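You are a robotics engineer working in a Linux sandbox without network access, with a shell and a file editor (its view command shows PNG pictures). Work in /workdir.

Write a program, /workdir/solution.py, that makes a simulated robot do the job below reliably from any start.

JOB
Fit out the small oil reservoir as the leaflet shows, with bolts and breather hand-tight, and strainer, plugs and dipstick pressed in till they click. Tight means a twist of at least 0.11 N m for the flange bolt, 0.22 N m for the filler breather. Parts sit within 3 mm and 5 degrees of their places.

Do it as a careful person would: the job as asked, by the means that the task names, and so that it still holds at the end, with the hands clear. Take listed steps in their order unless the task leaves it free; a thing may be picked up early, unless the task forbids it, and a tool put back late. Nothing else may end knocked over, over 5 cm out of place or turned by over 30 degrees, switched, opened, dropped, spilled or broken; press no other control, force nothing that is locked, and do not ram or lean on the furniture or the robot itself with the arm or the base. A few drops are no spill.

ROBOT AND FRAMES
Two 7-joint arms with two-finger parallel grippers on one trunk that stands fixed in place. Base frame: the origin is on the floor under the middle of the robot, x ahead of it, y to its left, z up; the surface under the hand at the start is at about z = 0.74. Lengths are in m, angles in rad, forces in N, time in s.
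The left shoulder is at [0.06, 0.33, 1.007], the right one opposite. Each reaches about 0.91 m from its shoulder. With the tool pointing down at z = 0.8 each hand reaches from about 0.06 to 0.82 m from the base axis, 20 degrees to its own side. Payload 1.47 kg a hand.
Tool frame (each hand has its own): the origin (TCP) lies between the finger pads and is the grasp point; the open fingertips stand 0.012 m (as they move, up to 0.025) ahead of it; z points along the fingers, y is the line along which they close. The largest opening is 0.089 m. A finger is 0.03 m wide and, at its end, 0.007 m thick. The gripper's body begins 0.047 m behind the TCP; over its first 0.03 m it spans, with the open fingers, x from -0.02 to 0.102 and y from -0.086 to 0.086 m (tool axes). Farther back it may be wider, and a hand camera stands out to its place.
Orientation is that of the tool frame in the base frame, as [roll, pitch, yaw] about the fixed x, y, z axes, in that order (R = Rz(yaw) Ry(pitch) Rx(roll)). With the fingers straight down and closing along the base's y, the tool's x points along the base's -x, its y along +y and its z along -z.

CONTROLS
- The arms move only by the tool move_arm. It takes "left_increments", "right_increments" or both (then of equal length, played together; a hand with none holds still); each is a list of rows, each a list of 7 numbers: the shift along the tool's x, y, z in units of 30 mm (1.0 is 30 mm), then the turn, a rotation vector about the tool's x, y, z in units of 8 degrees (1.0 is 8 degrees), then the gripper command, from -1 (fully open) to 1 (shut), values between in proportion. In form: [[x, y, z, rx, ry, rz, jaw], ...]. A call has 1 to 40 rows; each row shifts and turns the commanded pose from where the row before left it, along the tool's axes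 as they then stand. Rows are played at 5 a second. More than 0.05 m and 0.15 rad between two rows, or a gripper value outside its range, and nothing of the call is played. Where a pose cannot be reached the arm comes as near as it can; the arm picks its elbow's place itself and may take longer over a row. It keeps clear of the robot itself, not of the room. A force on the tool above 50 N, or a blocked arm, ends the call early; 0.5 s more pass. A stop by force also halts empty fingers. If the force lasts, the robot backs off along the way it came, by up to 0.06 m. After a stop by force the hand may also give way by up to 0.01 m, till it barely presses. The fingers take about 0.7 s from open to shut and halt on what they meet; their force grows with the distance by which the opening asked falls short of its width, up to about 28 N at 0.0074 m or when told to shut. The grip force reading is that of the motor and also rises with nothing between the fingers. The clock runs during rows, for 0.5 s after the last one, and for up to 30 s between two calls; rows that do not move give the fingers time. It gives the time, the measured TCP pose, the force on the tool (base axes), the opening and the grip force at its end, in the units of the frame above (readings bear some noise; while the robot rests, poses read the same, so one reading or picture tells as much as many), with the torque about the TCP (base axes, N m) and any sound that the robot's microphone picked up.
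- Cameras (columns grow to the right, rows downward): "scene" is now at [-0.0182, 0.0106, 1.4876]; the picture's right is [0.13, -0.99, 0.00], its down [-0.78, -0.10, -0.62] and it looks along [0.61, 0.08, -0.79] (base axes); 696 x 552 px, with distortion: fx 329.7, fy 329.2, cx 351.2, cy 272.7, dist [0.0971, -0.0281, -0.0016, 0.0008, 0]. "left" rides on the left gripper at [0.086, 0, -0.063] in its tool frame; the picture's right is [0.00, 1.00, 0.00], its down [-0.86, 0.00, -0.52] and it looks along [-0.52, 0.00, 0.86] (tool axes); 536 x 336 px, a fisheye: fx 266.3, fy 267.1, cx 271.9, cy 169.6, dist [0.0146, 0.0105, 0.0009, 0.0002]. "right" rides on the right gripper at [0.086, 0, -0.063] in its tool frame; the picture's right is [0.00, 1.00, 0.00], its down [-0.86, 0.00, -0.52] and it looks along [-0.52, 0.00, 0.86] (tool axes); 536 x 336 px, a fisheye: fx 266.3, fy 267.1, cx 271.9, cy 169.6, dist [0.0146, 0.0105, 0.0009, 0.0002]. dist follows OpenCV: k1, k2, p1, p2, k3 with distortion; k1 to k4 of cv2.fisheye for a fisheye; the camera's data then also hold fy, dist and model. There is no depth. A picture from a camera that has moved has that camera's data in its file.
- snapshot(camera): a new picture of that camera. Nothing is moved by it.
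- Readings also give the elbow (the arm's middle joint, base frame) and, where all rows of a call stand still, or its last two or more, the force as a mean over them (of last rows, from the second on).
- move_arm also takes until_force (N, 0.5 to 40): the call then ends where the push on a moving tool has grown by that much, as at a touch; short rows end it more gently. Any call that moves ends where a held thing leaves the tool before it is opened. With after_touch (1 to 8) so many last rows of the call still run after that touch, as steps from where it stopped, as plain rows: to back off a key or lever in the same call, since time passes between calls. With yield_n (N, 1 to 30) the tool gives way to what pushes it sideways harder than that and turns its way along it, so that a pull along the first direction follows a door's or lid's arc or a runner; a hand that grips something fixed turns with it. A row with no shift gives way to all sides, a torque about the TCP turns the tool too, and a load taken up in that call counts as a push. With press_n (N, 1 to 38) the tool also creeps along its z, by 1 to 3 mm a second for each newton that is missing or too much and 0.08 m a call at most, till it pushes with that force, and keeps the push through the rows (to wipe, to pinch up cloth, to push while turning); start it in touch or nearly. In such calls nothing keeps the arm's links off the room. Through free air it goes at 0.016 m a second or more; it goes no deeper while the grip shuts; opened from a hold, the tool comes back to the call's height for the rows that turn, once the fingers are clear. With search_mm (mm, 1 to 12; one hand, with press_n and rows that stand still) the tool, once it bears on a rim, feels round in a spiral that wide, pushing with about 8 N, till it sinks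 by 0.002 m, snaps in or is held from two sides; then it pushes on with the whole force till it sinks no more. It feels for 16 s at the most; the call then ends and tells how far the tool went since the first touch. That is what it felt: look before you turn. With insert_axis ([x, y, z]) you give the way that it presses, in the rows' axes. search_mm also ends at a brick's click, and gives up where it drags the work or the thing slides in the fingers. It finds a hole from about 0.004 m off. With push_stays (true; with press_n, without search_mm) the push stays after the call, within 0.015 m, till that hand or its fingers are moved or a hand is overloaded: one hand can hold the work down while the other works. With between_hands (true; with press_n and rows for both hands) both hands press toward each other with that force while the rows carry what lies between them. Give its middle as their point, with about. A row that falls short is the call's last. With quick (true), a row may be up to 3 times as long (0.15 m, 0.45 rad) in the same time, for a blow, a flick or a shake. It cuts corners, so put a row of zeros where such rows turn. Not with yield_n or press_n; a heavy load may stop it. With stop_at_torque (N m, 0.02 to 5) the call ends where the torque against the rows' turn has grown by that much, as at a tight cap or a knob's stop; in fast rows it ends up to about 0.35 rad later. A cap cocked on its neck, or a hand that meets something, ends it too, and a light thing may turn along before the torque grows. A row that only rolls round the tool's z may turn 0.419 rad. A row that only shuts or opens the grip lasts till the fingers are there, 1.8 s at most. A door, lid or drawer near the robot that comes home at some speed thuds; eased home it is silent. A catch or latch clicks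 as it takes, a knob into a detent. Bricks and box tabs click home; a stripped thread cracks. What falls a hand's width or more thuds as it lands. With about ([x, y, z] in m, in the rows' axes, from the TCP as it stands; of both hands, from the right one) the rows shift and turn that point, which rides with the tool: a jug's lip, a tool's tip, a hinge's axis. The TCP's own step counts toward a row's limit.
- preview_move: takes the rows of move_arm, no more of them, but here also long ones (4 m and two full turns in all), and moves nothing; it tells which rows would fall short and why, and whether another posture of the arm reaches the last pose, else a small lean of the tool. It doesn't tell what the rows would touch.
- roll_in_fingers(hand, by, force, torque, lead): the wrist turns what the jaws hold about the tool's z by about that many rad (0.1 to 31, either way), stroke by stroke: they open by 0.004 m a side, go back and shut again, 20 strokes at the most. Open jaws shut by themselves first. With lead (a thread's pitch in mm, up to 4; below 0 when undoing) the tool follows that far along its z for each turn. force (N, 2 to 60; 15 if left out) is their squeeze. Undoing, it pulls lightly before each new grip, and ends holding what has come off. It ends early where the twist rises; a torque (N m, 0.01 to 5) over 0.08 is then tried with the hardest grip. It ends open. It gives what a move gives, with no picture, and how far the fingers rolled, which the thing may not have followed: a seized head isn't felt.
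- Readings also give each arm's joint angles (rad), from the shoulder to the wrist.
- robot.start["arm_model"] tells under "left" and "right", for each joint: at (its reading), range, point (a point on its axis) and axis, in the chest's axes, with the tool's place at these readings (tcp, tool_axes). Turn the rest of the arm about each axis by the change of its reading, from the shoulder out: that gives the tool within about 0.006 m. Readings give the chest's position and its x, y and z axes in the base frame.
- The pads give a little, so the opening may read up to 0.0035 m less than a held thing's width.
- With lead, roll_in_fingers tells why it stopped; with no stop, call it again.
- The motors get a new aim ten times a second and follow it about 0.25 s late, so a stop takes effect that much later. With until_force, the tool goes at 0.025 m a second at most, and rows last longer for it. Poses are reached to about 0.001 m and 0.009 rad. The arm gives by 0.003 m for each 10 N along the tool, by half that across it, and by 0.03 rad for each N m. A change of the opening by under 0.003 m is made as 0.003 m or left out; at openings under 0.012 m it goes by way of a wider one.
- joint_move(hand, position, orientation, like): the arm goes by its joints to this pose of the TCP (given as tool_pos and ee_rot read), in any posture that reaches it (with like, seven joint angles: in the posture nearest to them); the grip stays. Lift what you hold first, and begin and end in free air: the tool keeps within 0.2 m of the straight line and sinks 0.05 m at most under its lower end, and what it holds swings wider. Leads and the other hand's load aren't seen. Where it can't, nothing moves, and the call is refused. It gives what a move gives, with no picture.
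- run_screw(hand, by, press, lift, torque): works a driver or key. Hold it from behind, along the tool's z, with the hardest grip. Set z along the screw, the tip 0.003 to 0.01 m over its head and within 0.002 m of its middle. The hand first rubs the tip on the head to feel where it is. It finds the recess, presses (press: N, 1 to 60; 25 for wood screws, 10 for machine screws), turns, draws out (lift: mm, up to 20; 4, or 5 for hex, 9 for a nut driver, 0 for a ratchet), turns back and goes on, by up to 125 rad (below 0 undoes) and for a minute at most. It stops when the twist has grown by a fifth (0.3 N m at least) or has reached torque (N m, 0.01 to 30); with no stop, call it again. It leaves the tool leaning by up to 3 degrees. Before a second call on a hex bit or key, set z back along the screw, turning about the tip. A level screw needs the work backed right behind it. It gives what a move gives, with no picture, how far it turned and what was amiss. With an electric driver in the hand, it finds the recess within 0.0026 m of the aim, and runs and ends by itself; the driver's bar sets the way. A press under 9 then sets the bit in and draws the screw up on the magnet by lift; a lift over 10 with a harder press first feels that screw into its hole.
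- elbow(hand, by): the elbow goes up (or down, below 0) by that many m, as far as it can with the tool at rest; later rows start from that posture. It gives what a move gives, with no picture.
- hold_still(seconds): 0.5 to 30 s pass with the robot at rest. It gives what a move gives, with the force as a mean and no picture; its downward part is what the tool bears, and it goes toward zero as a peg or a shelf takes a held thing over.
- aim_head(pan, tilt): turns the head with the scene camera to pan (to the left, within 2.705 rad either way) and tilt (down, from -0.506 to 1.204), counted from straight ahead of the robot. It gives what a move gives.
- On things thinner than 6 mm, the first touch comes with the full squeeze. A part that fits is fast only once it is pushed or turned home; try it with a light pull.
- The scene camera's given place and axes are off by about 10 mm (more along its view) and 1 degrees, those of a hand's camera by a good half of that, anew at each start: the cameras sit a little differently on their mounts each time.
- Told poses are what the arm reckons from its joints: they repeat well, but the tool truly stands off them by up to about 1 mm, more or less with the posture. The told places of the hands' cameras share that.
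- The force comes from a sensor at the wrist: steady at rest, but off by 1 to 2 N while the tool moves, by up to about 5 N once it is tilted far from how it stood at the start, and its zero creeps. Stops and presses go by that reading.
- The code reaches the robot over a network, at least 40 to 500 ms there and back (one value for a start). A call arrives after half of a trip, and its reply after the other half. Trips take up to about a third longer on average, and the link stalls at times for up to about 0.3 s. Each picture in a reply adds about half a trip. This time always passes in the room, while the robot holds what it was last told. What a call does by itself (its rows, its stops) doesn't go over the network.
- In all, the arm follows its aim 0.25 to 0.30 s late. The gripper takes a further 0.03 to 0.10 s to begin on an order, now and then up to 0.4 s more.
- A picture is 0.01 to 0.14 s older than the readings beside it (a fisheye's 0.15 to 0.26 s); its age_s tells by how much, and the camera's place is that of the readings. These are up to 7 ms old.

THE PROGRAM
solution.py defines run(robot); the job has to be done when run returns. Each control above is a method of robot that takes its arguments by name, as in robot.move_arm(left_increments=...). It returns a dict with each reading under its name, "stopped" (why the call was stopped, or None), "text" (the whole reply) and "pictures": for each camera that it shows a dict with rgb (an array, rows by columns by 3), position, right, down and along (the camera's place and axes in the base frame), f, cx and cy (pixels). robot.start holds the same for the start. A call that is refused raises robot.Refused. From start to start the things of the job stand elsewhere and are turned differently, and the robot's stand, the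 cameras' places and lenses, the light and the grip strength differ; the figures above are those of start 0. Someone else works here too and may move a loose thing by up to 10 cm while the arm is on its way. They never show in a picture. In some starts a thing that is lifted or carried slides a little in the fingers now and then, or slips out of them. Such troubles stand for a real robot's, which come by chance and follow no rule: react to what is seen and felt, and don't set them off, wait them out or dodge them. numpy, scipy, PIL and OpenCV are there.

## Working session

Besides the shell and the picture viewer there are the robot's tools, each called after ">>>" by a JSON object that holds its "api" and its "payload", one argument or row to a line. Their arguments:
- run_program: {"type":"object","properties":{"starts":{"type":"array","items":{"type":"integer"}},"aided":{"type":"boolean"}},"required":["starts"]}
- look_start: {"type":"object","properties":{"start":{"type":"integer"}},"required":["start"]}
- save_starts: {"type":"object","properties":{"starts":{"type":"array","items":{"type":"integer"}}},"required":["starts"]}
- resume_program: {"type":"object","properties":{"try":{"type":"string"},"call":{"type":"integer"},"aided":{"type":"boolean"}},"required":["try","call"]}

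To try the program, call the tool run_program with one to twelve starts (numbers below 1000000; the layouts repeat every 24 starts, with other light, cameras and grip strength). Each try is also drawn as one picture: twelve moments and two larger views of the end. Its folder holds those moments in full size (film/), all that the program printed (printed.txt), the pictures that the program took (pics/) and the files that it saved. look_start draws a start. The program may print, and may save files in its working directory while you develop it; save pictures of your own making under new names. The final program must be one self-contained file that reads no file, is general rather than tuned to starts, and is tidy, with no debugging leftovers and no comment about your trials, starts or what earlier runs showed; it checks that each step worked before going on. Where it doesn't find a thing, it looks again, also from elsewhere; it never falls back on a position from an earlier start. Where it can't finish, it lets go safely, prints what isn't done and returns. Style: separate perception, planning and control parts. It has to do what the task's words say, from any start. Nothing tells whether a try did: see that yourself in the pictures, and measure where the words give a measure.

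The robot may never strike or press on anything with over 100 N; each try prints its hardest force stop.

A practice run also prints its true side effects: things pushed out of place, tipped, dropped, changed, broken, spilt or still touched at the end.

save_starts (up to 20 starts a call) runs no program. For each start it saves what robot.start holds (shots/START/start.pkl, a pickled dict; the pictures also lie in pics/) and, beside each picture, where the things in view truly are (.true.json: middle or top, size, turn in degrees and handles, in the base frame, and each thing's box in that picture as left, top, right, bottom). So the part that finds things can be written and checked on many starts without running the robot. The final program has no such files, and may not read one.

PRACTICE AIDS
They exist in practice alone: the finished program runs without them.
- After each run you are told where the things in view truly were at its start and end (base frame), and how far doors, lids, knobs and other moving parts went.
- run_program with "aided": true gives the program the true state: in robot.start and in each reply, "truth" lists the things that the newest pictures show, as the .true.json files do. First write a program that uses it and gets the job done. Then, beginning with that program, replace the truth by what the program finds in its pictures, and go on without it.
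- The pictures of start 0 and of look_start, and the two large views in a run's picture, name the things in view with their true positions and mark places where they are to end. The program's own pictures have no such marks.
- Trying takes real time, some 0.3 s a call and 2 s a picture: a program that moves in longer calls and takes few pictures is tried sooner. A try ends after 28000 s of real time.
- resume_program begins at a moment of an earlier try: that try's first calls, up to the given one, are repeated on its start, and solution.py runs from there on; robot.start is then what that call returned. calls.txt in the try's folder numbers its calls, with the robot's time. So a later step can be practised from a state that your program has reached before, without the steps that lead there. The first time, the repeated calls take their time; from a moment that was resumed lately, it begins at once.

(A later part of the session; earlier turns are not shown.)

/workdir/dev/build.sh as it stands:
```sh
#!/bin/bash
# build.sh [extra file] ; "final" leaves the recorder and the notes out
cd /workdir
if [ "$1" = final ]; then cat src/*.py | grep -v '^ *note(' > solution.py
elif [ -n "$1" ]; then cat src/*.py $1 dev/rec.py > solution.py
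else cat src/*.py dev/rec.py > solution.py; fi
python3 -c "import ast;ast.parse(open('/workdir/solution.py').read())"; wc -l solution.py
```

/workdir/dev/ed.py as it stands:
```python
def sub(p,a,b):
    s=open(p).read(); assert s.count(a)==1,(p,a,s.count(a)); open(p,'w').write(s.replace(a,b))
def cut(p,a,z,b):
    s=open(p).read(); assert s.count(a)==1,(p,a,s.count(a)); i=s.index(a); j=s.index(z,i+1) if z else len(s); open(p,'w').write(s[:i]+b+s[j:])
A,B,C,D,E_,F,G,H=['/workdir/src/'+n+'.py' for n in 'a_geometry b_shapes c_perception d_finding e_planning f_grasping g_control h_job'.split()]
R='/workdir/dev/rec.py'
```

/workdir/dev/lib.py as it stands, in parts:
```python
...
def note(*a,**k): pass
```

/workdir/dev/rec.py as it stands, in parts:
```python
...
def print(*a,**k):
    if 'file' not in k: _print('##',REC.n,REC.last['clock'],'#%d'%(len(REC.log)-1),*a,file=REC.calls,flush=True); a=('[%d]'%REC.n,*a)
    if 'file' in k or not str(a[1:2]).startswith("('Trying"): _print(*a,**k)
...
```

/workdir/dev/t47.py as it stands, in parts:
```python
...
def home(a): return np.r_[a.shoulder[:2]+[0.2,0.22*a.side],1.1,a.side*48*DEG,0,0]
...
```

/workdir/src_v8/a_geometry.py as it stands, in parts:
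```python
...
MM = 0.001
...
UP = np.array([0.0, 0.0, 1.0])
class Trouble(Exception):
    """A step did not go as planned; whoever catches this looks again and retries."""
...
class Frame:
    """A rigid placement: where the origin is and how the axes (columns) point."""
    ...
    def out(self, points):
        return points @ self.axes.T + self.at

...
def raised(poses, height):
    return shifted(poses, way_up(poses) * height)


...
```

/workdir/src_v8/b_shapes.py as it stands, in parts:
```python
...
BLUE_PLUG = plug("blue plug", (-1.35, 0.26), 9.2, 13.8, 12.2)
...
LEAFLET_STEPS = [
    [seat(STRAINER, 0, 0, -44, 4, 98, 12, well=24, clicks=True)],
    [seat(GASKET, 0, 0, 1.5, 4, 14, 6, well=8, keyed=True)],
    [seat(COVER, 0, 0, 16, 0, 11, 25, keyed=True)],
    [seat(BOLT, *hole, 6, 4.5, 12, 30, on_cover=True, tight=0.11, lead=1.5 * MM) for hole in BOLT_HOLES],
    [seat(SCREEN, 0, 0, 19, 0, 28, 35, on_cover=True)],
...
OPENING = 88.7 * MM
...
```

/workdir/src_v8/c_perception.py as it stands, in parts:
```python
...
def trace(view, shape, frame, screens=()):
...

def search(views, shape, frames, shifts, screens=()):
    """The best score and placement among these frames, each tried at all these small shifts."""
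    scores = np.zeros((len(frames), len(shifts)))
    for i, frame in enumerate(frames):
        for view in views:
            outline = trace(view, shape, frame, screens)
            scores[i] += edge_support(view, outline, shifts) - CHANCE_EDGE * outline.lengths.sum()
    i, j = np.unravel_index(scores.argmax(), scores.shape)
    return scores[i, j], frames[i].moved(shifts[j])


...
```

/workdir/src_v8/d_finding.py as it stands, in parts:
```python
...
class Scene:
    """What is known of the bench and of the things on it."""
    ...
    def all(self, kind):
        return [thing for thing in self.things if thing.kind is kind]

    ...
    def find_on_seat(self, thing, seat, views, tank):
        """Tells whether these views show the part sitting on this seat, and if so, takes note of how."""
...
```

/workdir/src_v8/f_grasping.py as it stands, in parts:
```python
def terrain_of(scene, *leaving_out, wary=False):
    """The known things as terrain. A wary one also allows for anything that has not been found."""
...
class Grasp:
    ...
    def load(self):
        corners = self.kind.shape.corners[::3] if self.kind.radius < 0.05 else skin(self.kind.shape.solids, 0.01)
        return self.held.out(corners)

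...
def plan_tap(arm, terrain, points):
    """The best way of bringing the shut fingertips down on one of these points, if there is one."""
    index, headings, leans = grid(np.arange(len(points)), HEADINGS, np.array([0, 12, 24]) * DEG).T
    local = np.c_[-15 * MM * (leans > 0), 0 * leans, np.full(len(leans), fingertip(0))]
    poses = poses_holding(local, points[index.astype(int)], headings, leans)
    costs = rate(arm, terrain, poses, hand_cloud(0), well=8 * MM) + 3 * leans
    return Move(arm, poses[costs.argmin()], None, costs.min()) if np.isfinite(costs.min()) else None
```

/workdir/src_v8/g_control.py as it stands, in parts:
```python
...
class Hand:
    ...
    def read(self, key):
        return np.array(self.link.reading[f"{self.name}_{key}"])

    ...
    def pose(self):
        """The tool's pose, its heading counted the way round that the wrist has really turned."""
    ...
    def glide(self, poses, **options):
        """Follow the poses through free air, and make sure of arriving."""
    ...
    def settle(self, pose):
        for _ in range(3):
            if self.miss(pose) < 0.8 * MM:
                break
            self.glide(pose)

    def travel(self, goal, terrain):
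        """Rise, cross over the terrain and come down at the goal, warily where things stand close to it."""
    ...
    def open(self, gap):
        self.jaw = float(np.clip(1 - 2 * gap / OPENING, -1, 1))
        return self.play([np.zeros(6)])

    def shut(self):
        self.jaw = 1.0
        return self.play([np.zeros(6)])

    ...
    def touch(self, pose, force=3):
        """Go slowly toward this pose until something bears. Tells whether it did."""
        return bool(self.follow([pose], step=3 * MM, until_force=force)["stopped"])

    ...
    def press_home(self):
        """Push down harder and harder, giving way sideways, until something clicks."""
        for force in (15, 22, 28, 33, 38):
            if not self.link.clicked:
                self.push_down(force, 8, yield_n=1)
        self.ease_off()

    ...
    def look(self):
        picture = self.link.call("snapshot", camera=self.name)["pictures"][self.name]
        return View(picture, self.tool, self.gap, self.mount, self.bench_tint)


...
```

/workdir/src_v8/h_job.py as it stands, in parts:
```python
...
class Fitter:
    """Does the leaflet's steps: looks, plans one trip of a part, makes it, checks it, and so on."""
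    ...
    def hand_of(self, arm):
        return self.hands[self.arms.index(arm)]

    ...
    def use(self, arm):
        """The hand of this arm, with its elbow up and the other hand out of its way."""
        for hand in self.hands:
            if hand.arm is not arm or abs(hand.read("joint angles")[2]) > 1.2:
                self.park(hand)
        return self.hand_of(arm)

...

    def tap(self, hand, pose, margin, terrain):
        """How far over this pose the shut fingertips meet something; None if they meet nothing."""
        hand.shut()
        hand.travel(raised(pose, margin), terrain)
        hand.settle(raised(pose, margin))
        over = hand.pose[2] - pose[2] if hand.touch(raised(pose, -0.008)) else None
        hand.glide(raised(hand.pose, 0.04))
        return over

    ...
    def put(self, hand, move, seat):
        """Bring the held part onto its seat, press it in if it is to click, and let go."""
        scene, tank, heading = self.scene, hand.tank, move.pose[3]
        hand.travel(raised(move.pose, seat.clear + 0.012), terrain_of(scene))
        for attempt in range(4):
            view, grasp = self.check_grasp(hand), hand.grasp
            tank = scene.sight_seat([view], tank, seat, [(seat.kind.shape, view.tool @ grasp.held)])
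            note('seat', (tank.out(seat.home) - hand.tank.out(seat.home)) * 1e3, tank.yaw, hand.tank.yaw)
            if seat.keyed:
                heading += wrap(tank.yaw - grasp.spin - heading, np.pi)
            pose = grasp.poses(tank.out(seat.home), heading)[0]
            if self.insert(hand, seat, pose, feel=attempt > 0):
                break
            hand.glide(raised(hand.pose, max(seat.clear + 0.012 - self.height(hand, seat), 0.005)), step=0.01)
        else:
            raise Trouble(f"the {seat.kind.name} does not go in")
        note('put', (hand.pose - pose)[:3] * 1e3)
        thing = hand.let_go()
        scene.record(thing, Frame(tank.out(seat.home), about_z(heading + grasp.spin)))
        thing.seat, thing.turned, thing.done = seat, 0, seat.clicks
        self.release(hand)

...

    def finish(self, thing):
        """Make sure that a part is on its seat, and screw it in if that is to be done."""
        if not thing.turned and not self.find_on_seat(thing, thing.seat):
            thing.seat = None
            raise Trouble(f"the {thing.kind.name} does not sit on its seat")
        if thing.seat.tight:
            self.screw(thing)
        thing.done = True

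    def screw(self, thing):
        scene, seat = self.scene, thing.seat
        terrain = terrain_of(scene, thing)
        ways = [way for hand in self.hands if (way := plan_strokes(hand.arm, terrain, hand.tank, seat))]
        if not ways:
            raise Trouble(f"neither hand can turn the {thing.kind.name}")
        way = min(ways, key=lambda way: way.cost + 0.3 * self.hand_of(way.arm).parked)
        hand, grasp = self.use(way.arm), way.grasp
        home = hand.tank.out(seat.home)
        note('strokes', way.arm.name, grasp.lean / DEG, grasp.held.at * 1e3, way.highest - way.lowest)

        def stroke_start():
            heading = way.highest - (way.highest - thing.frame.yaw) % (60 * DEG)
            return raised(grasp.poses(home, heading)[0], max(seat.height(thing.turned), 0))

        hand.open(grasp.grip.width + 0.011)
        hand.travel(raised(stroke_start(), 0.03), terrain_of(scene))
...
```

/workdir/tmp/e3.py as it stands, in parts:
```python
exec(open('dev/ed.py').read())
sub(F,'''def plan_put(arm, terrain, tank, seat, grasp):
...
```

>>> {"api": "run_program", "payload": {
  "starts": [312,313,314,315,316,317,318,319,320,321,322,323]
}}

```text
start 312: the program ran to its end; ended at 1659 s after 676 calls; force stops 0; side effects: none; picture: runs/031_start312/film.png
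truly, at the start (base frame, m): cork gasket middle [0.675, 0.404, 0.755], turned -58.0 degrees; cover plate middle [0.47, 0.355, 0.753], turned 141.0 degrees; filler screen middle [0.448, -0.094, 0.758], turned -160.0 degrees; suction strainer middle [0.484, 0.527, 0.761], turned -1.0 degrees; flange bolt middle [0.413, -0.245, 0.752], turned -174.0 degrees; flange bolt middle [0.691, -0.233, 0.752], turned 130.0 degrees; flange bolt middle [0.452, 0.065, 0.752], turned 52.0 degrees; filler breather middle [0.757, -0.223, 0.763], turned -28.0 degrees; red port plug middle [0.407, -0.179, 0.752], turned 13.0 degrees; blue port plug middle [0.471, -0.366, 0.752], turned 43.0 degrees; dipstick middle [0.634, -0.132, 0.808], turned -61.0 degrees; dipstick stand middle [0.634, -0.132, 0.79], turned -61.0 degrees; bolt holder middle [0.514, -0.257, 0.751], turned -87.0 degrees
truly, at the end (base frame, m): cork gasket middle [0.62, 0.09, 0.877], turned -90.0 degrees; cover plate middle [0.621, 0.09, 0.892], turned 90.0 degrees; flange bolt middle [0.671, 0.043, 0.882], turned -144.0 degrees; flange bolt middle [0.569, 0.043, 0.882], turned 172.0 degrees; flange bolt middle [0.671, 0.137, 0.882], turned 83.0 degrees; flange bolt middle [0.569, 0.137, 0.882], turned -162.0 degrees; filler breather middle [0.621, 0.09, 0.916], turned -34.0 degrees; red port plug middle [0.576, -0.014, 0.886], turned 43.0 degrees; blue port plug middle [0.664, -0.014, 0.886], turned 13.0 degrees; dipstick middle [0.62, 0.194, 0.854], turned -31.0 degrees
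All parts are fitted.

start 313: the program ran to its end; ended at 1748 s after 765 calls; force stops 0; side effects: none; picture: runs/031_start313/film.png
truly, at the start (base frame, m): cork gasket middle [0.611, 0.245, 0.755], turned -112.0 degrees; cover plate middle [0.433, 0.232, 0.753], turned -97.0 degrees; filler screen middle [0.547, -0.493, 0.758], turned 139.0 degrees; suction strainer middle [0.433, 0.37, 0.761], turned 159.0 degrees; flange bolt middle [0.409, 0.116, 0.752], turned 59.0 degrees; flange bolt middle [0.622, -0.308, 0.755], turned -112.0 degrees; flange bolt middle [0.432, -0.169, 0.752], turned -130.0 degrees; filler breather middle [0.426, -0.522, 0.763], turned 159.0 degrees; red port plug middle [0.435, -0.117, 0.752], turned -99.0 degrees; dipstick middle [0.661, -0.306, 0.808], turned -101.0 degrees; bolt holder middle [0.528, -0.354, 0.751], turned -106.0 degrees
truly, at the end (base frame, m): cork gasket middle [0.57, -0.06, 0.877], turned 90.0 degrees; cover plate middle [0.57, -0.06, 0.892], turned -90.0 degrees; flange bolt middle [0.519, -0.013, 0.882], turned 51.0 degrees; flange bolt middle [0.519, -0.107, 0.882], turned 10.0 degrees; flange bolt middle [0.621, -0.107, 0.882], turned 21.0 degrees; flange bolt middle [0.621, -0.013, 0.882], turned -78.0 degrees; filler breather middle [0.57, -0.06, 0.916], turned -157.0 degrees; red port plug middle [0.526, -0.164, 0.886], turned -100.0 degrees; blue port plug middle [0.614, -0.164, 0.886], turned -82.0 degrees; dipstick middle [0.57, 0.044, 0.854], turned -70.0 degrees
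Trying again: the bolt is not where it was.
Trying again: the right arm did not get there: it fell short.
All parts are fitted.

start 314: the program ran to its end; ended at 1448 s after 625 calls; force stops 0; side effects: none; picture: runs/031_start314/film.png
truly, at the start (base frame, m): cork gasket middle [0.528, 0.241, 0.755], turned -91.0 degrees; cover plate middle [0.36, 0.259, 0.753], turned -179.0 degrees; filler screen middle [0.639, -0.129, 0.758], turned -71.0 degrees; suction strainer middle [0.454, 0.46, 0.761], turned 131.0 degrees; flange bolt middle [0.457, -0.404, 0.752], turned -48.0 degrees; flange bolt middle [0.257, -0.332, 0.752], turned -23.0 degrees; flange bolt middle [0.341, -0.445, 0.752], turned -93.0 degrees; flange bolt middle [0.33, -0.034, 0.752], turned 80.0 degrees; filler breather middle [0.3, 0.021, 0.763], turned -172.0 degrees; blue port plug middle [0.464, -0.487, 0.752], turned -169.0 degrees; dipstick middle [0.476, -0.173, 0.808], turned -91.0 degrees; dipstick stand middle [0.476, -0.173, 0.79], turned -91.0 degrees; bolt holder middle [0.35, -0.305, 0.751], turned -90.0 degrees; gasket rest middle [0.528, 0.241, 0.747], turned -91.0 degrees
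truly, at the end (base frame, m): cork gasket middle [0.47, -0.01, 0.877], turned -90.0 degrees; cover plate middle [0.47, -0.01, 0.892], turned 90.0 degrees; flange bolt middle [0.419, -0.057, 0.882], turned 9.0 degrees; flange bolt middle [0.419, 0.037, 0.882], turned 37.0 degrees; flange bolt middle [0.521, -0.057, 0.882], turned -39.0 degrees; flange bolt middle [0.521, 0.037, 0.882], turned 67.0 degrees; filler breather middle [0.47, -0.01, 0.916], turned -172.0 degrees; red port plug middle [0.426, -0.114, 0.886], turned -93.0 degrees; blue port plug middle [0.514, -0.114, 0.886], turned -123.0 degrees; dipstick middle [0.47, 0.094, 0.854], turned -61.0 degrees; bolt holder middle [0.35, -0.305, 0.751], turned -90.0 degrees
All parts are fitted.

start 315: the program ran to its end; ended at 1407 s after 631 calls; force stops 0; side effects: none; picture: runs/031_start315/film.png
truly, at the start (base frame, m): cork gasket middle [0.732, 0.246, 0.755], turned -86.0 degrees; cover plate middle [0.709, 0.421, 0.753], turned -79.0 degrees; filler screen middle [0.742, -0.233, 0.758], turned 154.0 degrees; suction strainer middle [0.529, 0.322, 0.761], turned -76.0 degrees; flange bolt middle [0.736, -0.291, 0.752], turned -14.0 degrees; flange bolt middle [0.423, -0.188, 0.752], turned -12.0 degrees; flange bolt middle [0.579, -0.454, 0.752], turned 46.0 degrees; flange bolt middle [0.666, -0.477, 0.752], turned -139.0 degrees; filler breather middle [0.881, -0.195, 0.763], turned 91.0 degrees; red port plug middle [0.495, -0.416, 0.752], turned -165.0 degrees; blue port plug middle [0.687, -0.4, 0.752], turned 7.0 degrees; dipstick middle [0.637, -0.174, 0.808], turned -112.0 degrees; bolt holder middle [0.5, -0.305, 0.751], turned -90.0 degrees; dipstick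 stand middle [0.637, -0.174, 0.79], turned -112.0 degrees
truly, at the end (base frame, m): cork gasket middle [0.62, -0.01, 0.877], turned -90.0 degrees; cover plate middle [0.62, -0.01, 0.892], turned -90.0 degrees; flange bolt middle [0.671, -0.057, 0.882], turned -4.0 degrees; flange bolt middle [0.671, 0.037, 0.882], turned 6.0 degrees; flange bolt middle [0.569, -0.057, 0.882], turned 96.0 degrees; flange bolt middle [0.569, 0.037, 0.882], turned -122.0 degrees; filler breather middle [0.62, -0.01, 0.916], turned 129.0 degrees; red port plug middle [0.576, -0.114, 0.886], turned -135.0 degrees; blue port plug middle [0.664, -0.114, 0.886], turned 38.0 degrees; dipstick middle [0.62, 0.094, 0.854], turned -142.0 degrees
All parts are fitted.

start 316: the program ran to its end; ended at 1376 s after 632 calls; force stops 0; side effects: none; picture: runs/031_start316/film.png
truly, at the start (base frame, m): cork gasket middle [0.668, 0.261, 0.755], turned -66.0 degrees; cover plate middle [0.458, 0.385, 0.753], turned 90.0 degrees; filler screen middle [0.464, -0.115, 0.758], turned -98.0 degrees; suction strainer middle [0.69, 0.423, 0.761], turned 167.0 degrees; flange bolt middle [0.441, -0.432, 0.752], turned 0.0 degrees; flange bolt middle [0.485, -0.027, 0.752], turned -112.0 degrees; flange bolt middle [0.486, -0.184, 0.752], turned -132.0 degrees; filler breather middle [0.825, -0.27, 0.763], turned -166.0 degrees; red port plug middle [0.5, -0.451, 0.752], turned 118.0 degrees; blue port plug middle [0.613, -0.169, 0.752], turned 119.0 degrees; dipstick middle [0.618, -0.275, 0.808], turned -125.0 degrees; bolt holder middle [0.5, -0.305, 0.751], turned -90.0 degrees; gasket rest middle [0.668, 0.261, 0.747], turned -66.0 degrees
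truly, at the end (base frame, m): cork gasket middle [0.62, -0.01, 0.877], turned 90.0 degrees; cover plate middle [0.62, -0.01, 0.892], turned 90.0 degrees; filler screen middle [0.62, -0.01, 0.895], turned -88.0 degrees; flange bolt middle [0.569, 0.037, 0.882], turned -7.0 degrees; flange bolt middle [0.671, -0.057, 0.882], turned 36.0 degrees; flange bolt middle [0.671, 0.037, 0.882], turned 159.0 degrees; flange bolt middle [0.569, -0.057, 0.882], turned -98.0 degrees; filler breather middle [0.62, -0.01, 0.916], turned -80.0 degrees; red port plug middle [0.576, -0.114, 0.886], turned 162.0 degrees; blue port plug middle [0.663, -0.115, 0.89], turned 119.0 degrees; dipstick middle [0.62, 0.094, 0.854], turned -94.0 degrees
Trying again: something has moved round the bolt.
All parts are fitted.

start 317: the program ran to its end; ended at 1593 s after 661 calls; force stops 0; side effects: none; picture: runs/031_start317/film.png
truly, at the start (base frame, m): cork gasket middle [0.667, 0.169, 0.755], turned -100.0 degrees; cover plate middle [0.484, 0.204, 0.753], turned 20.0 degrees; filler screen middle [0.597, -0.512, 0.758], turned 113.0 degrees; suction strainer middle [0.671, 0.363, 0.761], turned -59.0 degrees; flange bolt middle [0.765, -0.222, 0.752], turned -63.0 degrees; flange bolt middle [0.44, -0.483, 0.752], turned -109.0 degrees; flange bolt middle [0.586, -0.225, 0.752], turned -67.0 degrees; flange bolt middle [0.434, -0.109, 0.752], turned 125.0 degrees; filler breather middle [0.615, -0.383, 0.763], turned -22.0 degrees; red port plug middle [0.515, -0.512, 0.752], turned -150.0 degrees; blue port plug middle [0.407, -0.217, 0.752], turned -170.0 degrees; dipstick middle [0.611, -0.29, 0.808], turned -103.0 degrees; bolt holder middle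 [0.5, -0.355, 0.751], turned -90.0 degrees
truly, at the end (base frame, m): cork gasket middle [0.62, -0.06, 0.877], turned 90.0 degrees; cover plate middle [0.62, -0.061, 0.892], turned 90.0 degrees; filler screen middle [0.62, -0.06, 0.895], turned 158.0 degrees; flange bolt middle [0.671, -0.013, 0.882], turned -45.0 degrees; flange bolt middle [0.569, -0.107, 0.882], turned -52.0 degrees; flange bolt middle [0.671, -0.107, 0.882], turned -49.0 degrees; flange bolt middle [0.569, -0.013, 0.882], turned 142.0 degrees; filler breather middle [0.62, -0.061, 0.916], turned 9.0 degrees; red port plug middle [0.576, -0.164, 0.886], turned -104.0 degrees; blue port plug middle [0.664, -0.164, 0.886], turned -170.0 degrees; dipstick middle [0.62, 0.044, 0.854], turned -73.0 degrees
All parts are fitted.

start 318: the program ran to its end; ended at 1724 s after 715 calls; force stops 0; side effects: none; picture: runs/031_start318/film.png
truly, at the start (base frame, m): cork gasket middle [0.636, 0.481, 0.755], turned -72.0 degrees; cover plate middle [0.399, 0.293, 0.753], turned 12.0 degrees; filler screen middle [0.795, -0.046, 0.758], turned 130.0 degrees; suction strainer middle [0.402, 0.442, 0.761], turned -52.0 degrees; flange bolt middle [0.394, 0.095, 0.752], turned -101.0 degrees; flange bolt middle [0.512, -0.301, 0.752], turned -160.0 degrees; flange bolt middle [0.448, 0.11, 0.752], turned 84.0 degrees; flange bolt middle [0.42, 0.177, 0.752], turned -169.0 degrees; filler breather middle [0.8, 0.071, 0.763], turned -168.0 degrees; blue port plug middle [0.524, -0.042, 0.752], turned -160.0 degrees; dipstick middle [0.6, -0.004, 0.808], turned -64.0 degrees; bolt holder middle [0.45, -0.105, 0.751], turned -90.0 degrees; gasket rest middle [0.636,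 0.481, 0.747], turned -72.0 degrees; dipstick stand middle [0.6, -0.004, 0.79], turned -64.0 degrees
truly, at the end (base frame, m): cork gasket middle [0.57, 0.19, 0.877], turned -90.0 degrees; cover plate middle [0.57, 0.19, 0.892], turned -90.0 degrees; flange bolt middle [0.519, 0.237, 0.882], turned -67.0 degrees; flange bolt middle [0.519, 0.143, 0.882], turned -112.0 degrees; flange bolt middle [0.621, 0.237, 0.882], turned 73.0 degrees; flange bolt middle [0.621, 0.143, 0.882], turned 112.0 degrees; filler breather middle [0.57, 0.19, 0.916], turned -51.0 degrees; red port plug middle [0.526, 0.086, 0.886], turned 39.0 degrees; blue port plug middle [0.614, 0.086, 0.886], turned -145.0 degrees; dipstick middle [0.57, 0.294, 0.854], turned -34.0 degrees
Trying again: the fingers did not shut on the bolt as they should.
Trying again: the fingers did not shut on the bolt as they should.
All parts are fitted.

start 319: the program ran to its end; ended at 1778 s after 708 calls; force stops 0; side effects: none; picture: runs/031_start319/film.png
truly, at the start (base frame, m): cork gasket middle [0.678, 0.306, 0.755], turned -73.0 degrees; cover plate middle [0.474, 0.411, 0.753], turned -90.0 degrees; filler screen middle [0.759, -0.43, 0.758], turned -108.0 degrees; suction strainer middle [0.531, 0.57, 0.761], turned 26.0 degrees; flange bolt middle [0.447, 0.105, 0.752], turned -57.0 degrees; flange bolt middle [0.475, -0.001, 0.752], turned 49.0 degrees; flange bolt middle [0.452, -0.379, 0.752], turned 39.0 degrees; flange bolt middle [0.458, -0.104, 0.752], turned 167.0 degrees; filler breather middle [0.545, -0.436, 0.763], turned -169.0 degrees; red port plug middle [0.434, -0.281, 0.752], turned -167.0 degrees; blue port plug middle [0.385, -0.306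, 0.752], turned -128.0 degrees; dipstick middle [0.607, -0.133, 0.808], turned -115.0 degrees; bolt holder middle [0.5, -0.255, 0.751], turned -90.0 degrees
truly, at the end (base frame, m): cork gasket middle [0.62, 0.04, 0.877], turned -90.0 degrees; cover plate middle [0.621, 0.04, 0.892], turned -90.0 degrees; flange bolt middle [0.569, 0.087, 0.882], turned -89.0 degrees; flange bolt middle [0.671, 0.087, 0.882], turned 57.0 degrees; flange bolt middle [0.671, -0.007, 0.882], turned 114.0 degrees; flange bolt middle [0.569, -0.007, 0.882], turned 162.0 degrees; filler breather middle [0.621, 0.04, 0.916], turned -140.0 degrees; red port plug middle [0.576, -0.064, 0.886], turned -152.0 degrees; blue port plug middle [0.664, -0.064, 0.886], turned -113.0 degrees; dipstick middle [0.62, 0.144, 0.854], turned -84.0 degrees
Trying again: the strainer is not where it was.
Trying again: the left arm did not get there: stopped in row 4 (left hand): the force on the tool changed by as much as was asked; the commanded pose now lies on the row's line, as far along as the tool got.
Trying again: the right arm did not get there: stopped in row 7 (right hand): the held thing left the tool; the commanded pose is now the measured one.
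All parts are fitted.

start 320: the program ran to its end; ended at 1557 s after 678 calls; force stops 0; side effects: none; picture: runs/031_start320/film.png
truly, at the start (base frame, m): cork gasket middle [0.664, 0.239, 0.755], turned -91.0 degrees; cover plate middle [0.395, 0.083, 0.753], turned 1.0 degrees; filler screen middle [0.725, -0.174, 0.758], turned -12.0 degrees; suction strainer middle [0.441, 0.261, 0.761], turned -166.0 degrees; flange bolt middle [0.368, -0.054, 0.752], turned -26.0 degrees; flange bolt middle [0.372, -0.297, 0.752], turned 45.0 degrees; flange bolt middle [0.535, -0.321, 0.752], turned -67.0 degrees; flange bolt middle [0.378, -0.139, 0.752], turned -116.0 degrees; filler breather middle [0.7, -0.382, 0.763], turned -30.0 degrees; red port plug middle [0.451, -0.106, 0.752], turned -144.0 degrees; blue port plug middle [0.649, -0.184, 0.752], turned 164.0 degrees; dipstick middle [0.563, -0.171, 0.808], turned -86.0 degrees; dipstick stand middle [0.563, -0.171, 0.79], turned -86.0 degrees; bolt holder middle [0.45, -0.305, 0.751], turned -90.0 degrees
truly, at the end (base frame, m): cork gasket middle [0.57, -0.01, 0.877], turned -90.0 degrees; cover plate middle [0.57, -0.01, 0.892], turned 90.0 degrees; flange bolt middle [0.621, 0.037, 0.882], turned -37.0 degrees; flange bolt middle [0.519, 0.037, 0.882], turned 80.0 degrees; flange bolt middle [0.621, -0.057, 0.882], turned -91.0 degrees; flange bolt middle [0.519, -0.057, 0.882], turned -113.0 degrees; filler breather middle [0.57, -0.01, 0.916], turned 10.0 degrees; red port plug middle [0.526, -0.114, 0.886], turned -144.0 degrees; blue port plug middle [0.614, -0.114, 0.886], turned -90.0 degrees; dipstick middle [0.57, 0.094, 0.854], turned -114.0 degrees
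Trying again: the left arm did not get there: it fell short.
Trying again: the strainer is not where it was.
All parts are fitted.

start 321: the program ran to its end; ended at 1590 s after 645 calls; force stops 0; side effects: none; picture: runs/031_start321/film.png
truly, at the start (base frame, m): cork gasket middle [0.605, 0.442, 0.755], turned -104.0 degrees; cover plate middle [0.378, 0.358, 0.753], turned -47.0 degrees; filler screen middle [0.368, 0.081, 0.758], turned 124.0 degrees; suction strainer middle [0.462, 0.6, 0.761], turned -112.0 degrees; flange bolt middle [0.31, -0.149, 0.752], turned 71.0 degrees; flange bolt middle [0.318, -0.247, 0.752], turned 146.0 degrees; flange bolt middle [0.401, -0.295, 0.752], turned -123.0 degrees; filler breather middle [0.665, -0.139, 0.763], turned -160.0 degrees; red port plug middle [0.626, -0.015, 0.752], turned -53.0 degrees; blue port plug middle [0.3, -0.026, 0.752], turned -42.0 degrees; dipstick middle [0.509, -0.078, 0.808], turned -96.0 degrees; dipstick stand middle [0.509, -0.078, 0.79], turned -96.0 degrees; bolt holder middle [0.4, -0.155, 0.751], turned -90.0 degrees; gasket rest middle [0.605, 0.442, 0.747], turned -104.0 degrees
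truly, at the end (base frame, m): cork gasket middle [0.52, 0.14, 0.877], turned -90.0 degrees; cover plate middle [0.52, 0.14, 0.892], turned -90.0 degrees; flange bolt middle [0.571, 0.187, 0.882], turned 82.0 degrees; flange bolt middle [0.469, 0.187, 0.882], turned 96.0 degrees; flange bolt middle [0.571, 0.093, 0.882], turned 173.0 degrees; flange bolt middle [0.469, 0.093, 0.882], turned -68.0 degrees; filler breather middle [0.52, 0.14, 0.916], turned -140.0 degrees; red port plug middle [0.476, 0.036, 0.886], turned -23.0 degrees; blue port plug middle [0.564, 0.036, 0.886], turned -11.0 degrees; dipstick middle [0.52, 0.244, 0.854], turned -67.0 degrees
All parts are fitted.

start 322: the program ran to its end; ended at 1338 s after 626 calls; force stops 0; side effects: none; picture: runs/031_start322/film.png
truly, at the start (base frame, m): cork gasket middle [0.635, 0.279, 0.755], turned -73.0 degrees; cover plate middle [0.449, 0.307, 0.753], turned 1.0 degrees; filler screen middle [0.774, -0.14, 0.758], turned 65.0 degrees; suction strainer middle [0.6, 0.491, 0.761], turned -119.0 degrees; flange bolt middle [0.404, -0.287, 0.752], turned -92.0 degrees; flange bolt middle [0.444, -0.014, 0.752], turned -161.0 degrees; flange bolt middle [0.582, -0.375, 0.752], turned 173.0 degrees; flange bolt middle [0.54, -0.413, 0.752], turned -112.0 degrees; filler breather middle [0.757, -0.313, 0.763], turned -99.0 degrees; red port plug middle [0.472, -0.121, 0.752], turned -151.0 degrees; blue port plug middle [0.39, -0.031, 0.752], turned -55.0 degrees; dipstick middle [0.62, -0.161, 0.808], turned -67.0 degrees; bolt holder middle [0.5, -0.255, 0.751], turned -90.0 degrees; gasket rest middle [0.635, 0.279, 0.747], turned -73.0 degrees; dipstick stand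 middle [0.62, -0.161, 0.79], turned -67.0 degrees
truly, at the end (base frame, m): cork gasket middle [0.62, 0.04, 0.877], turned -90.0 degrees; cover plate middle [0.621, 0.04, 0.892], turned -90.0 degrees; flange bolt middle [0.569, -0.007, 0.882], turned -67.0 degrees; flange bolt middle [0.671, 0.087, 0.882], turned -139.0 degrees; flange bolt middle [0.671, -0.007, 0.882], turned -153.0 degrees; flange bolt middle [0.569, 0.087, 0.882], turned -78.0 degrees; filler breather middle [0.621, 0.04, 0.916], turned -81.0 degrees; red port plug middle [0.576, -0.064, 0.887], turned -135.0 degrees; blue port plug middle [0.664, -0.064, 0.886], turned -70.0 degrees; dipstick middle [0.62, 0.144, 0.854], turned -36.0 degrees
All parts are fitted.

start 323: the program ran to its end; ended at 1940 s after 794 calls; force stops 0; side effects: none; picture: runs/031_start323/film.png
truly, at the start (base frame, m): cork gasket middle [0.769, 0.24, 0.755], turned -96.0 degrees; cover plate middle [0.543, 0.28, 0.753], turned 72.0 degrees; filler screen middle [0.65, -0.412, 0.758], turned 117.0 degrees; suction strainer middle [0.775, 0.409, 0.761], turned 119.0 degrees; flange bolt middle [0.458, -0.378, 0.752], turned 109.0 degrees; flange bolt middle [0.477, -0.311, 0.752], turned -50.0 degrees; flange bolt middle [0.627, -0.177, 0.752], turned -112.0 degrees; flange bolt middle [0.484, -0.176, 0.752], turned 148.0 degrees; filler breather middle [0.863, -0.2, 0.763], turned 66.0 degrees; red port plug middle [0.652, -0.354, 0.752], turned -140.0 degrees; blue port plug middle [0.76, -0.332, 0.752], turned 129.0 degrees; dipstick middle [0.69, -0.233, 0.808], turned -98.0 degrees
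truly, at the end (base frame, m): cork gasket middle [0.67, -0.01, 0.877], turned -90.0 degrees; cover plate middle [0.67, -0.01, 0.892], turned 90.0 degrees; flange bolt middle [0.619, -0.057, 0.882], turned 132.0 degrees; flange bolt middle [0.721, -0.057, 0.882], turned -31.0 degrees; flange bolt middle [0.721, 0.037, 0.882], turned -145.0 degrees; flange bolt middle [0.619, 0.037, 0.882], turned 145.0 degrees; filler breather middle [0.67, -0.01, 0.916], turned 84.0 degrees; red port plug middle [0.626, -0.114, 0.886], turned 96.0 degrees; blue port plug middle [0.714, -0.114, 0.886], turned 143.0 degrees; dipstick middle [0.67, 0.094, 0.854], turned -82.0 degrees
All parts are fitted.
```

```bash
cd /workdir && tail -75 runs/031_start316/calls.txt | tr '\n' ';'; ls runs/031_start316/pics/*.png | tail -16 | xargs -n1 basename | tr '\n' ' '; python3 - <<'E'
import cv2,glob,numpy as np
F=sorted(glob.glob('/workdir/runs/031_start316/pics/*.png'))[-12:]
I=[cv2.putText(cv2.imread(f),f.split('/')[-1],(5,15),0,.5,(0,0,255)) for f in F]
cv2.imwrite('/workdir/tmp/a.png',np.vstack([np.hstack(I[i:i+3]) for i in range(0,12,3)]))
E
```

```text
558 1228.8 s move_arm;559 1229.9 s move_arm;560 1231.2 s move_arm;561 1233.2 s move_arm;562 1234.3 s move_arm;563 1238.1 s move_arm;564 1240.0 s move_arm;565 1240.1 s snapshot;566 1241.3 s move_arm;567 1242.4 s move_arm;568 1244.4 s move_arm;569 1246.7 s move_arm;570 1248.9 s move_arm;571 1251.2 s move_arm;572 1252.2 s move_arm;573 1254.3 s move_arm;574 1255.5 s move_arm;575 1257.8 s move_arm;576 1259.1 s move_arm;577 1259.2 s snapshot;578 1262.8 s move_arm;579 1264.0 s move_arm;580 1264.2 s snapshot;581 1268.9 s move_arm;582 1271.2 s move_arm;583 1276.0 s move_arm;584 1276.2 s snapshot;585 1277.3 s move_arm;586 1282.1 s move_arm;587 1283.7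 s move_arm;588 1285.8 s move_arm;589 1288.0 s move_arm;590 1290.1 s move_arm;591 1291.3 s move_arm;592 1291.5 s snapshot;593 1292.7 s move_arm;594 1293.8 s move_arm;595 1295.5 s move_arm;596 1298.0 s move_arm;597 1300.3 s move_arm;598 1302.5 s move_arm;599 1304.8 s move_arm;600 1307.0 s move_arm;601 1309.3 s move_arm;602 1310.6 s move_arm;603 1311.7 s move_arm;604 1313.8 s move_arm;605 1315.0 s move_arm;606 1317.3 s move_arm;607 1318.3 s move_arm;608 1318.5 s snapshot;609 1322.4 s move_arm;610 1322.6 s snapshot;611 1328.0 s move_arm;612 1330.0 s move_arm;613 1330.2 s snapshot;614 1331.8 s move_arm;615 1336.6 s move_arm;616 1337.7 s move_arm;617 1340.5 s move_arm;618 1341.6 s move_arm;619 1345.9 s move_arm;620 1347.7 s move_arm;621 1347.9 s snapshot;622 1349.1 s move_arm;623 1356.7 s move_arm;624 1359.0 s move_arm;625 1361.2 s move_arm;626 1363.5 s move_arm;627 1364.5 s move_arm;628 1366.6 s move_arm;629 1367.6 s move_arm;630 1369.7 s move_arm;631 1374.6 s move_arm;632 1376.4 s joint_move;557_right.png 565_right.png 572_right.png 576_right.png 606_right.png 608_right.png 611_right.png 621_right.png 633_right.png 636_right.png 640_right.png 648_right.png 665_right.png 667_right.png 670_right.png 678_right.png 
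```

View /workdir/tmp/a.png

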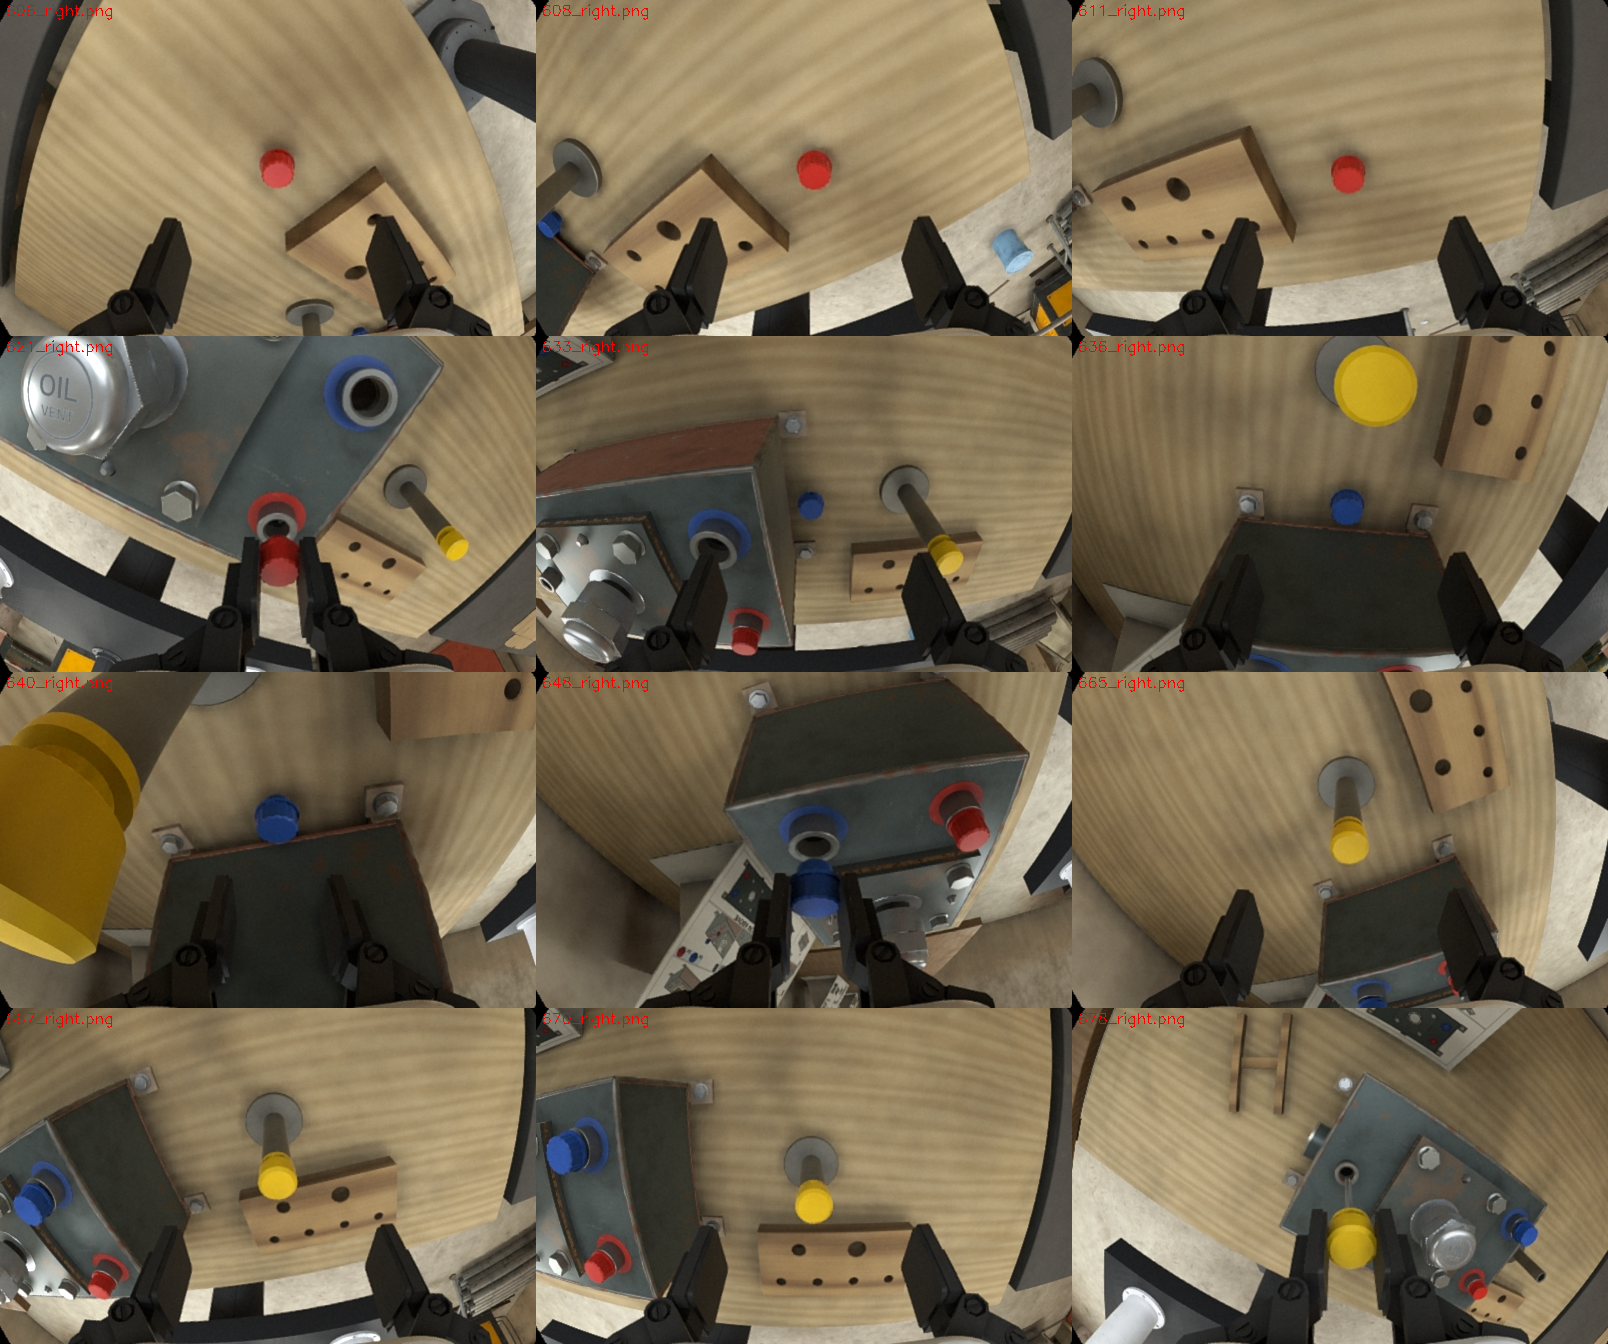

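```bash
cd /workdir && python3 - <<'E'
import glob,re,collections
C=collections.Counter()
for f in sorted(glob.glob('runs/0*/trace.txt')):
    L=open(f).read().split('\n'); part=None; seg=[]
    for l in L:
        if l.startswith('##') and ' in hand ' in l: part=l.split(' in hand ')[1].split(' [')[0]
        if l.startswith('##') and ' seat [' in l: seg=[]
        seg.append(l)
        if l.startswith('##') and ' put [' in l and part in('strainer','blue plug','red plug','dipstick'):
            h=[s for s in seg if 'heard' in s and ('click' in s or 'snap' in s)]
            p=re.search(r"'press_n': (\d+)",h[0]).group(1) if h and 'press_n' in h[0] else ('other' if h else 'NONE')
            C[part,p]+=1
            if p in('NONE','38','other'): print(f,part,p,l[-30:])
print(sorted(C.items()))
E
grep -h heard runs/030_start311/trace.txt | sed 's/.*heard/heard/' | cut -c1-120
```

```text
runs/025_start140/trace.txt blue plug 38 9.9 #86 put [-1.0, -0.8, -2.5]
[(('blue plug', '22'), 10), (('blue plug', '28'), 13), (('blue plug', '33'), 12), (('blue plug', '38'), 1), (('dipstick', '15'), 3), (('dipstick', '22'), 16), (('dipstick', '28'), 13), (('dipstick', '33'), 1), (('dipstick', '8'), 2), (('red plug', '15'), 4), (('red plug', '22'), 16), (('red plug', '28'), 14), (('red plug', '33'), 2), (('strainer', '22'), 22), (('strainer', '28'), 21), (('strainer', '33'), 7)]
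heard': 'snap'} PART strainer [0.67, -0.06, 0.832] [-4.7, -0.3, 51.2] tilt 0
heard': 'snap'} PART red plug [0.626, -0.164, 0.886] [-7.8, 0.1, 24.9] tilt 0
heard': 'snap'} PART blue plug [0.714, -0.164, 0.886] [0.2, -0.4, 25.2] tilt 0
heard': 'snap'} PART dipstick [0.67, 0.044, 0.854] [-14.5, -0.2, 64.2] tilt 0
```

```bash
cd /workdir && python3 - <<'E'
exec(open('dev/ed.py').read())
sub(H,"seat, 0, seat.clicks\n","seat, 0, seat.clicks and self.link.clicked\n")
cut(H,"    def finish(self, thing):","    def screw(",'''    def finish(self, thing):
        """Make sure that a part is on its seat, and press or screw it in if that is still to be done."""
        if thing.seat.clicks:
            self.push_in(thing)
        elif not thing.turned and not self.find_on_seat(thing, thing.seat):
            thing.seat = None
            raise Trouble(f"the {thing.kind.name} does not sit on its seat")
        elif thing.seat.tight:
            self.screw(thing)
        thing.done = True

    def push_in(self, thing):
        """Press a part that sticks in its seat home with the shut fingertips."""
        seat, terrain = thing.seat, terrain_of(self.scene, thing)
        top = seat.home[None] + UP * thing.kind.half_height
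        taps = [tap for hand in self.hands if (tap := plan_tap(hand.arm, terrain, hand.tank.out(top)))]
        self.link.clicked, over = False, None
        if tap := min(taps, key=lambda tap: tap.cost + 0.3 * self.hand_of(tap.arm).parked, default=None):
            over = self.tap(self.use(tap.arm), tap.pose, seat.bears + 0.01, terrain_of(self.scene), press=True)
        note('pushed', self.link.clicked, over or -1)
        if not self.link.clicked and (over is None or abs(over) > 1 * MM):
            thing.seat = None
            raise Trouble(f"the {thing.kind.name} does not click in")

''')
cut(H,"    def tap(self, hand, pose, margin, terrain):","    def search(",'''    def tap(self, hand, pose, margin, terrain, press=False):
        """How far over this pose the shut fingertips come to rest on something; None if they meet nothing."""
        hand.shut()
        hand.travel(raised(pose, margin), terrain)
        hand.settle(raised(pose, margin))
        met = hand.touch(raised(pose, -0.008))
        if met and press:
            hand.press_home()
        over = hand.pose[2] - pose[2] if met else None
        hand.glide(raised(hand.pose, 0.04))
        return over

''')
E
cat > dev/j_push.py <<'E'

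def run(robot):
    import pickle
    st=pickle.load(open('/workdir/shots/316/start.pkl','rb'))
    robot.start.setdefault('arm_model',st['arm_model'])
    f=Fitter(robot); tank=Frame(np.array([.62,-.01,.876])); f.scene=sc=Scene(tank)
    for h in f.hands: h.tank=tank; h.jaw=float(1-2*h.gap/OPENING)
    for stp in LEAFLET_STEPS[:-1]:
        for s in stp:
            t=[t for t in sc.all(s.kind) if not t.seat][0]; t.frame=tank@Frame(s.home); t.seat=s; t.known=True; t.done=s.kind is not BLUE_PLUG
    f.finish(sc.all(BLUE_PLUG)[0]); f.hands[1].look()
E
dev/build.sh dev/j_push.py
```

```text
2499 solution.py
```

>>> {"api": "save_starts", "payload": {
  "starts": [316]
}}

```text
shots/316: start.pkl, pics/000_scene.true.json, pics/000_right.true.json, pics/000_left.true.json
```

>>> {"api": "resume_program", "payload": {
  "try": "031_start316",
  "call": 604,
  "aided": true
}}

```text
start 316: the program ran to its end; ended at 1333 s after 10 calls; force stops 0; side effects: none; picture: runs/033_start316/film.png
truly, at the start (base frame, m): cork gasket middle [0.668, 0.261, 0.755], turned -66.0 degrees; cover plate middle [0.458, 0.385, 0.753], turned 90.0 degrees; filler screen middle [0.464, -0.115, 0.758], turned -98.0 degrees; suction strainer middle [0.69, 0.423, 0.761], turned 167.0 degrees; flange bolt middle [0.441, -0.432, 0.752], turned 0.0 degrees; flange bolt middle [0.485, -0.027, 0.752], turned -112.0 degrees; flange bolt middle [0.486, -0.184, 0.752], turned -132.0 degrees; filler breather middle [0.825, -0.27, 0.763], turned -166.0 degrees; red port plug middle [0.5, -0.451, 0.752], turned 118.0 degrees; blue port plug middle [0.613, -0.169, 0.752], turned 119.0 degrees; dipstick middle [0.618, -0.275, 0.808], turned -125.0 degrees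; bolt holder middle [0.5, -0.305, 0.751], turned -90.0 degrees; gasket rest middle [0.668, 0.261, 0.747], turned -66.0 degrees
truly, at the end (base frame, m): cork gasket middle [0.62, -0.01, 0.877], turned 90.0 degrees; cover plate middle [0.62, -0.01, 0.892], turned 90.0 degrees; filler screen middle [0.62, -0.01, 0.895], turned -88.0 degrees; suction strainer middle [0.62, -0.01, 0.832], turned -44.0 degrees; flange bolt middle [0.569, 0.037, 0.882], turned -7.0 degrees; flange bolt middle [0.671, -0.057, 0.882], turned 36.0 degrees; flange bolt middle [0.671, 0.037, 0.882], turned 159.0 degrees; flange bolt middle [0.569, -0.057, 0.882], turned -98.0 degrees; filler breather middle [0.62, -0.01, 0.916], turned -80.0 degrees; red port plug middle [0.576, -0.114, 0.886], turned 162.0 degrees; blue port plug middle [0.664, -0.114, 0.886], turned 119.0 degrees; dipstick middle [0.618, -0.275, 0.808], turned -125.0 degrees; dipstick stand middle [0.618, -0.275, 0.79], turned -125.0 degrees; bolt holder middle [0.5, -0.305, 0.751], turned -90.0 degrees; gasket rest middle [0.669, 0.26, 0.747], turned -66.0 degrees; leaflet middle [0.889, 0.233, 0.873], turned -90.0 degrees
[10] cpu 0 pictures 1
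```

```bash
cd /workdir && cut -c1-260 runs/033_start316/trace.txt; ls -d runs/032*; python3 - <<'E'
exec(open('/workdir/dev/ed.py').read())
open('/workdir/dev/j_see.py','w').write('''

def run(robot):
    print({k:v for k,v in robot.start.items() if k.startswith(('right_','heard','stopped'))})
    r=robot.snapshot(camera='right'); print([t for t in r['truth'] if 'blue' in t['name']])
''')
E
dev/build.sh dev/j_see.py
```

```text
1 1315.1 move_ r 1  [0.658, -0.1229, 0.9674] [-3.128, 0.351, -1.829] F [0.8, -1.1, 0.1] T [0.13, 0.13, 0.05] g 0.0 q [0.7, 0.5, -0.5, 1.5, 0.6, 1.1, 1.8]  
2 1319.5 move_ r 19  [0.664, -0.1132, 0.9426] [3.14, 0.0, 0.26] F [0.7, -0.1, -0.4] T [0.0, 0.11, -0.02] g 0.0 q [0.5, 0.6, -0.3, 1.2, 0.2, 1.3, -0.0]  
3 1320.6 move_ r 2 {'until_force': 6} [0.664, -0.114, 0.9416] [3.14, 0.0, 0.26] F [0.6, -0.2, -0.3] T [0.0, 0.12, -0.02] g 0.0 q [0.5, 0.6, -0.3, 1.2, 0.2, 1.3, -0.0]  
4 1322.8 move_ r 13 {'until_force': 3} [0.6644, -0.1139, 0.9276] [-3.134, -0.002, 0.269] F [0.6, -0.4, 0.5] T [0.02, 0.16, -0.02] g 0.0 q [0.5, 0.7, -0.3, 1.3, 0.2, 1.2, -0.0] {'stopped': 'stopped in row 8 (right hand): the force on the tool changed by as muc'
5 1325.1 move_ r 8 {'press_n': 15, 'yield_n': 1} [0.665, -0.1135, 0.9267] [-3.131, -0.017, 0.269] F [0.3, -0.3, 14.4] T [0.05, 0.22, -0.02] g 0.0 q [0.5, 0.6, -0.3, 1.3, 0.2, 1.2, -0.0]  
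6 1327.3 move_ r 8 {'press_n': 22, 'yield_n': 1} [0.6648, -0.1129, 0.9265] [-3.129, -0.017, 0.271] F [-0.7, 0.0, 22.5] T [0.05, 0.25, -0.02] g 0.0 q [0.5, 0.6, -0.3, 1.3, 0.2, 1.2, -0.0]  
7 1329.6 move_ r 8 {'press_n': 28, 'yield_n': 1} [0.6648, -0.1125, 0.9223] [-3.128, -0.016, 0.262] F [1.6, 0.2, 26.5] T [-0.03, 0.23, 0.0] g 0.0 q [0.5, 0.6, -0.3, 1.3, 0.2, 1.2, -0.0] {'heard': 'snap'} 
8 1331.9 move_ r 8 {'press_n': 2, 'yield_n': 1} [0.6632, -0.1131, 0.9226] [-3.133, 0.0, 0.264] F [1.9, 0.1, 2.5] T [0.02, 0.05, -0.01] g 0.0 q [0.5, 0.7, -0.3, 1.3, 0.2, 1.2, -0.0]  
9 1333.1 move_ r 3  [0.6632, -0.1133, 0.9612] [-3.133, 0.002, 0.264] F [0.8, -0.1, -0.6] T [-0.01, 0.14, -0.02] g 0.0 q [0.5, 0.6, -0.3, 1.2, 0.2, 1.3, -0.0]  
## 9 1333.1 #-1 pushed True 0.0
10 snapshot right #0 
## 10 1333.1 #0 cpu 0 pictures 1
2493 solution.pyls: cannot access 'runs/032*': No such file or directory
```

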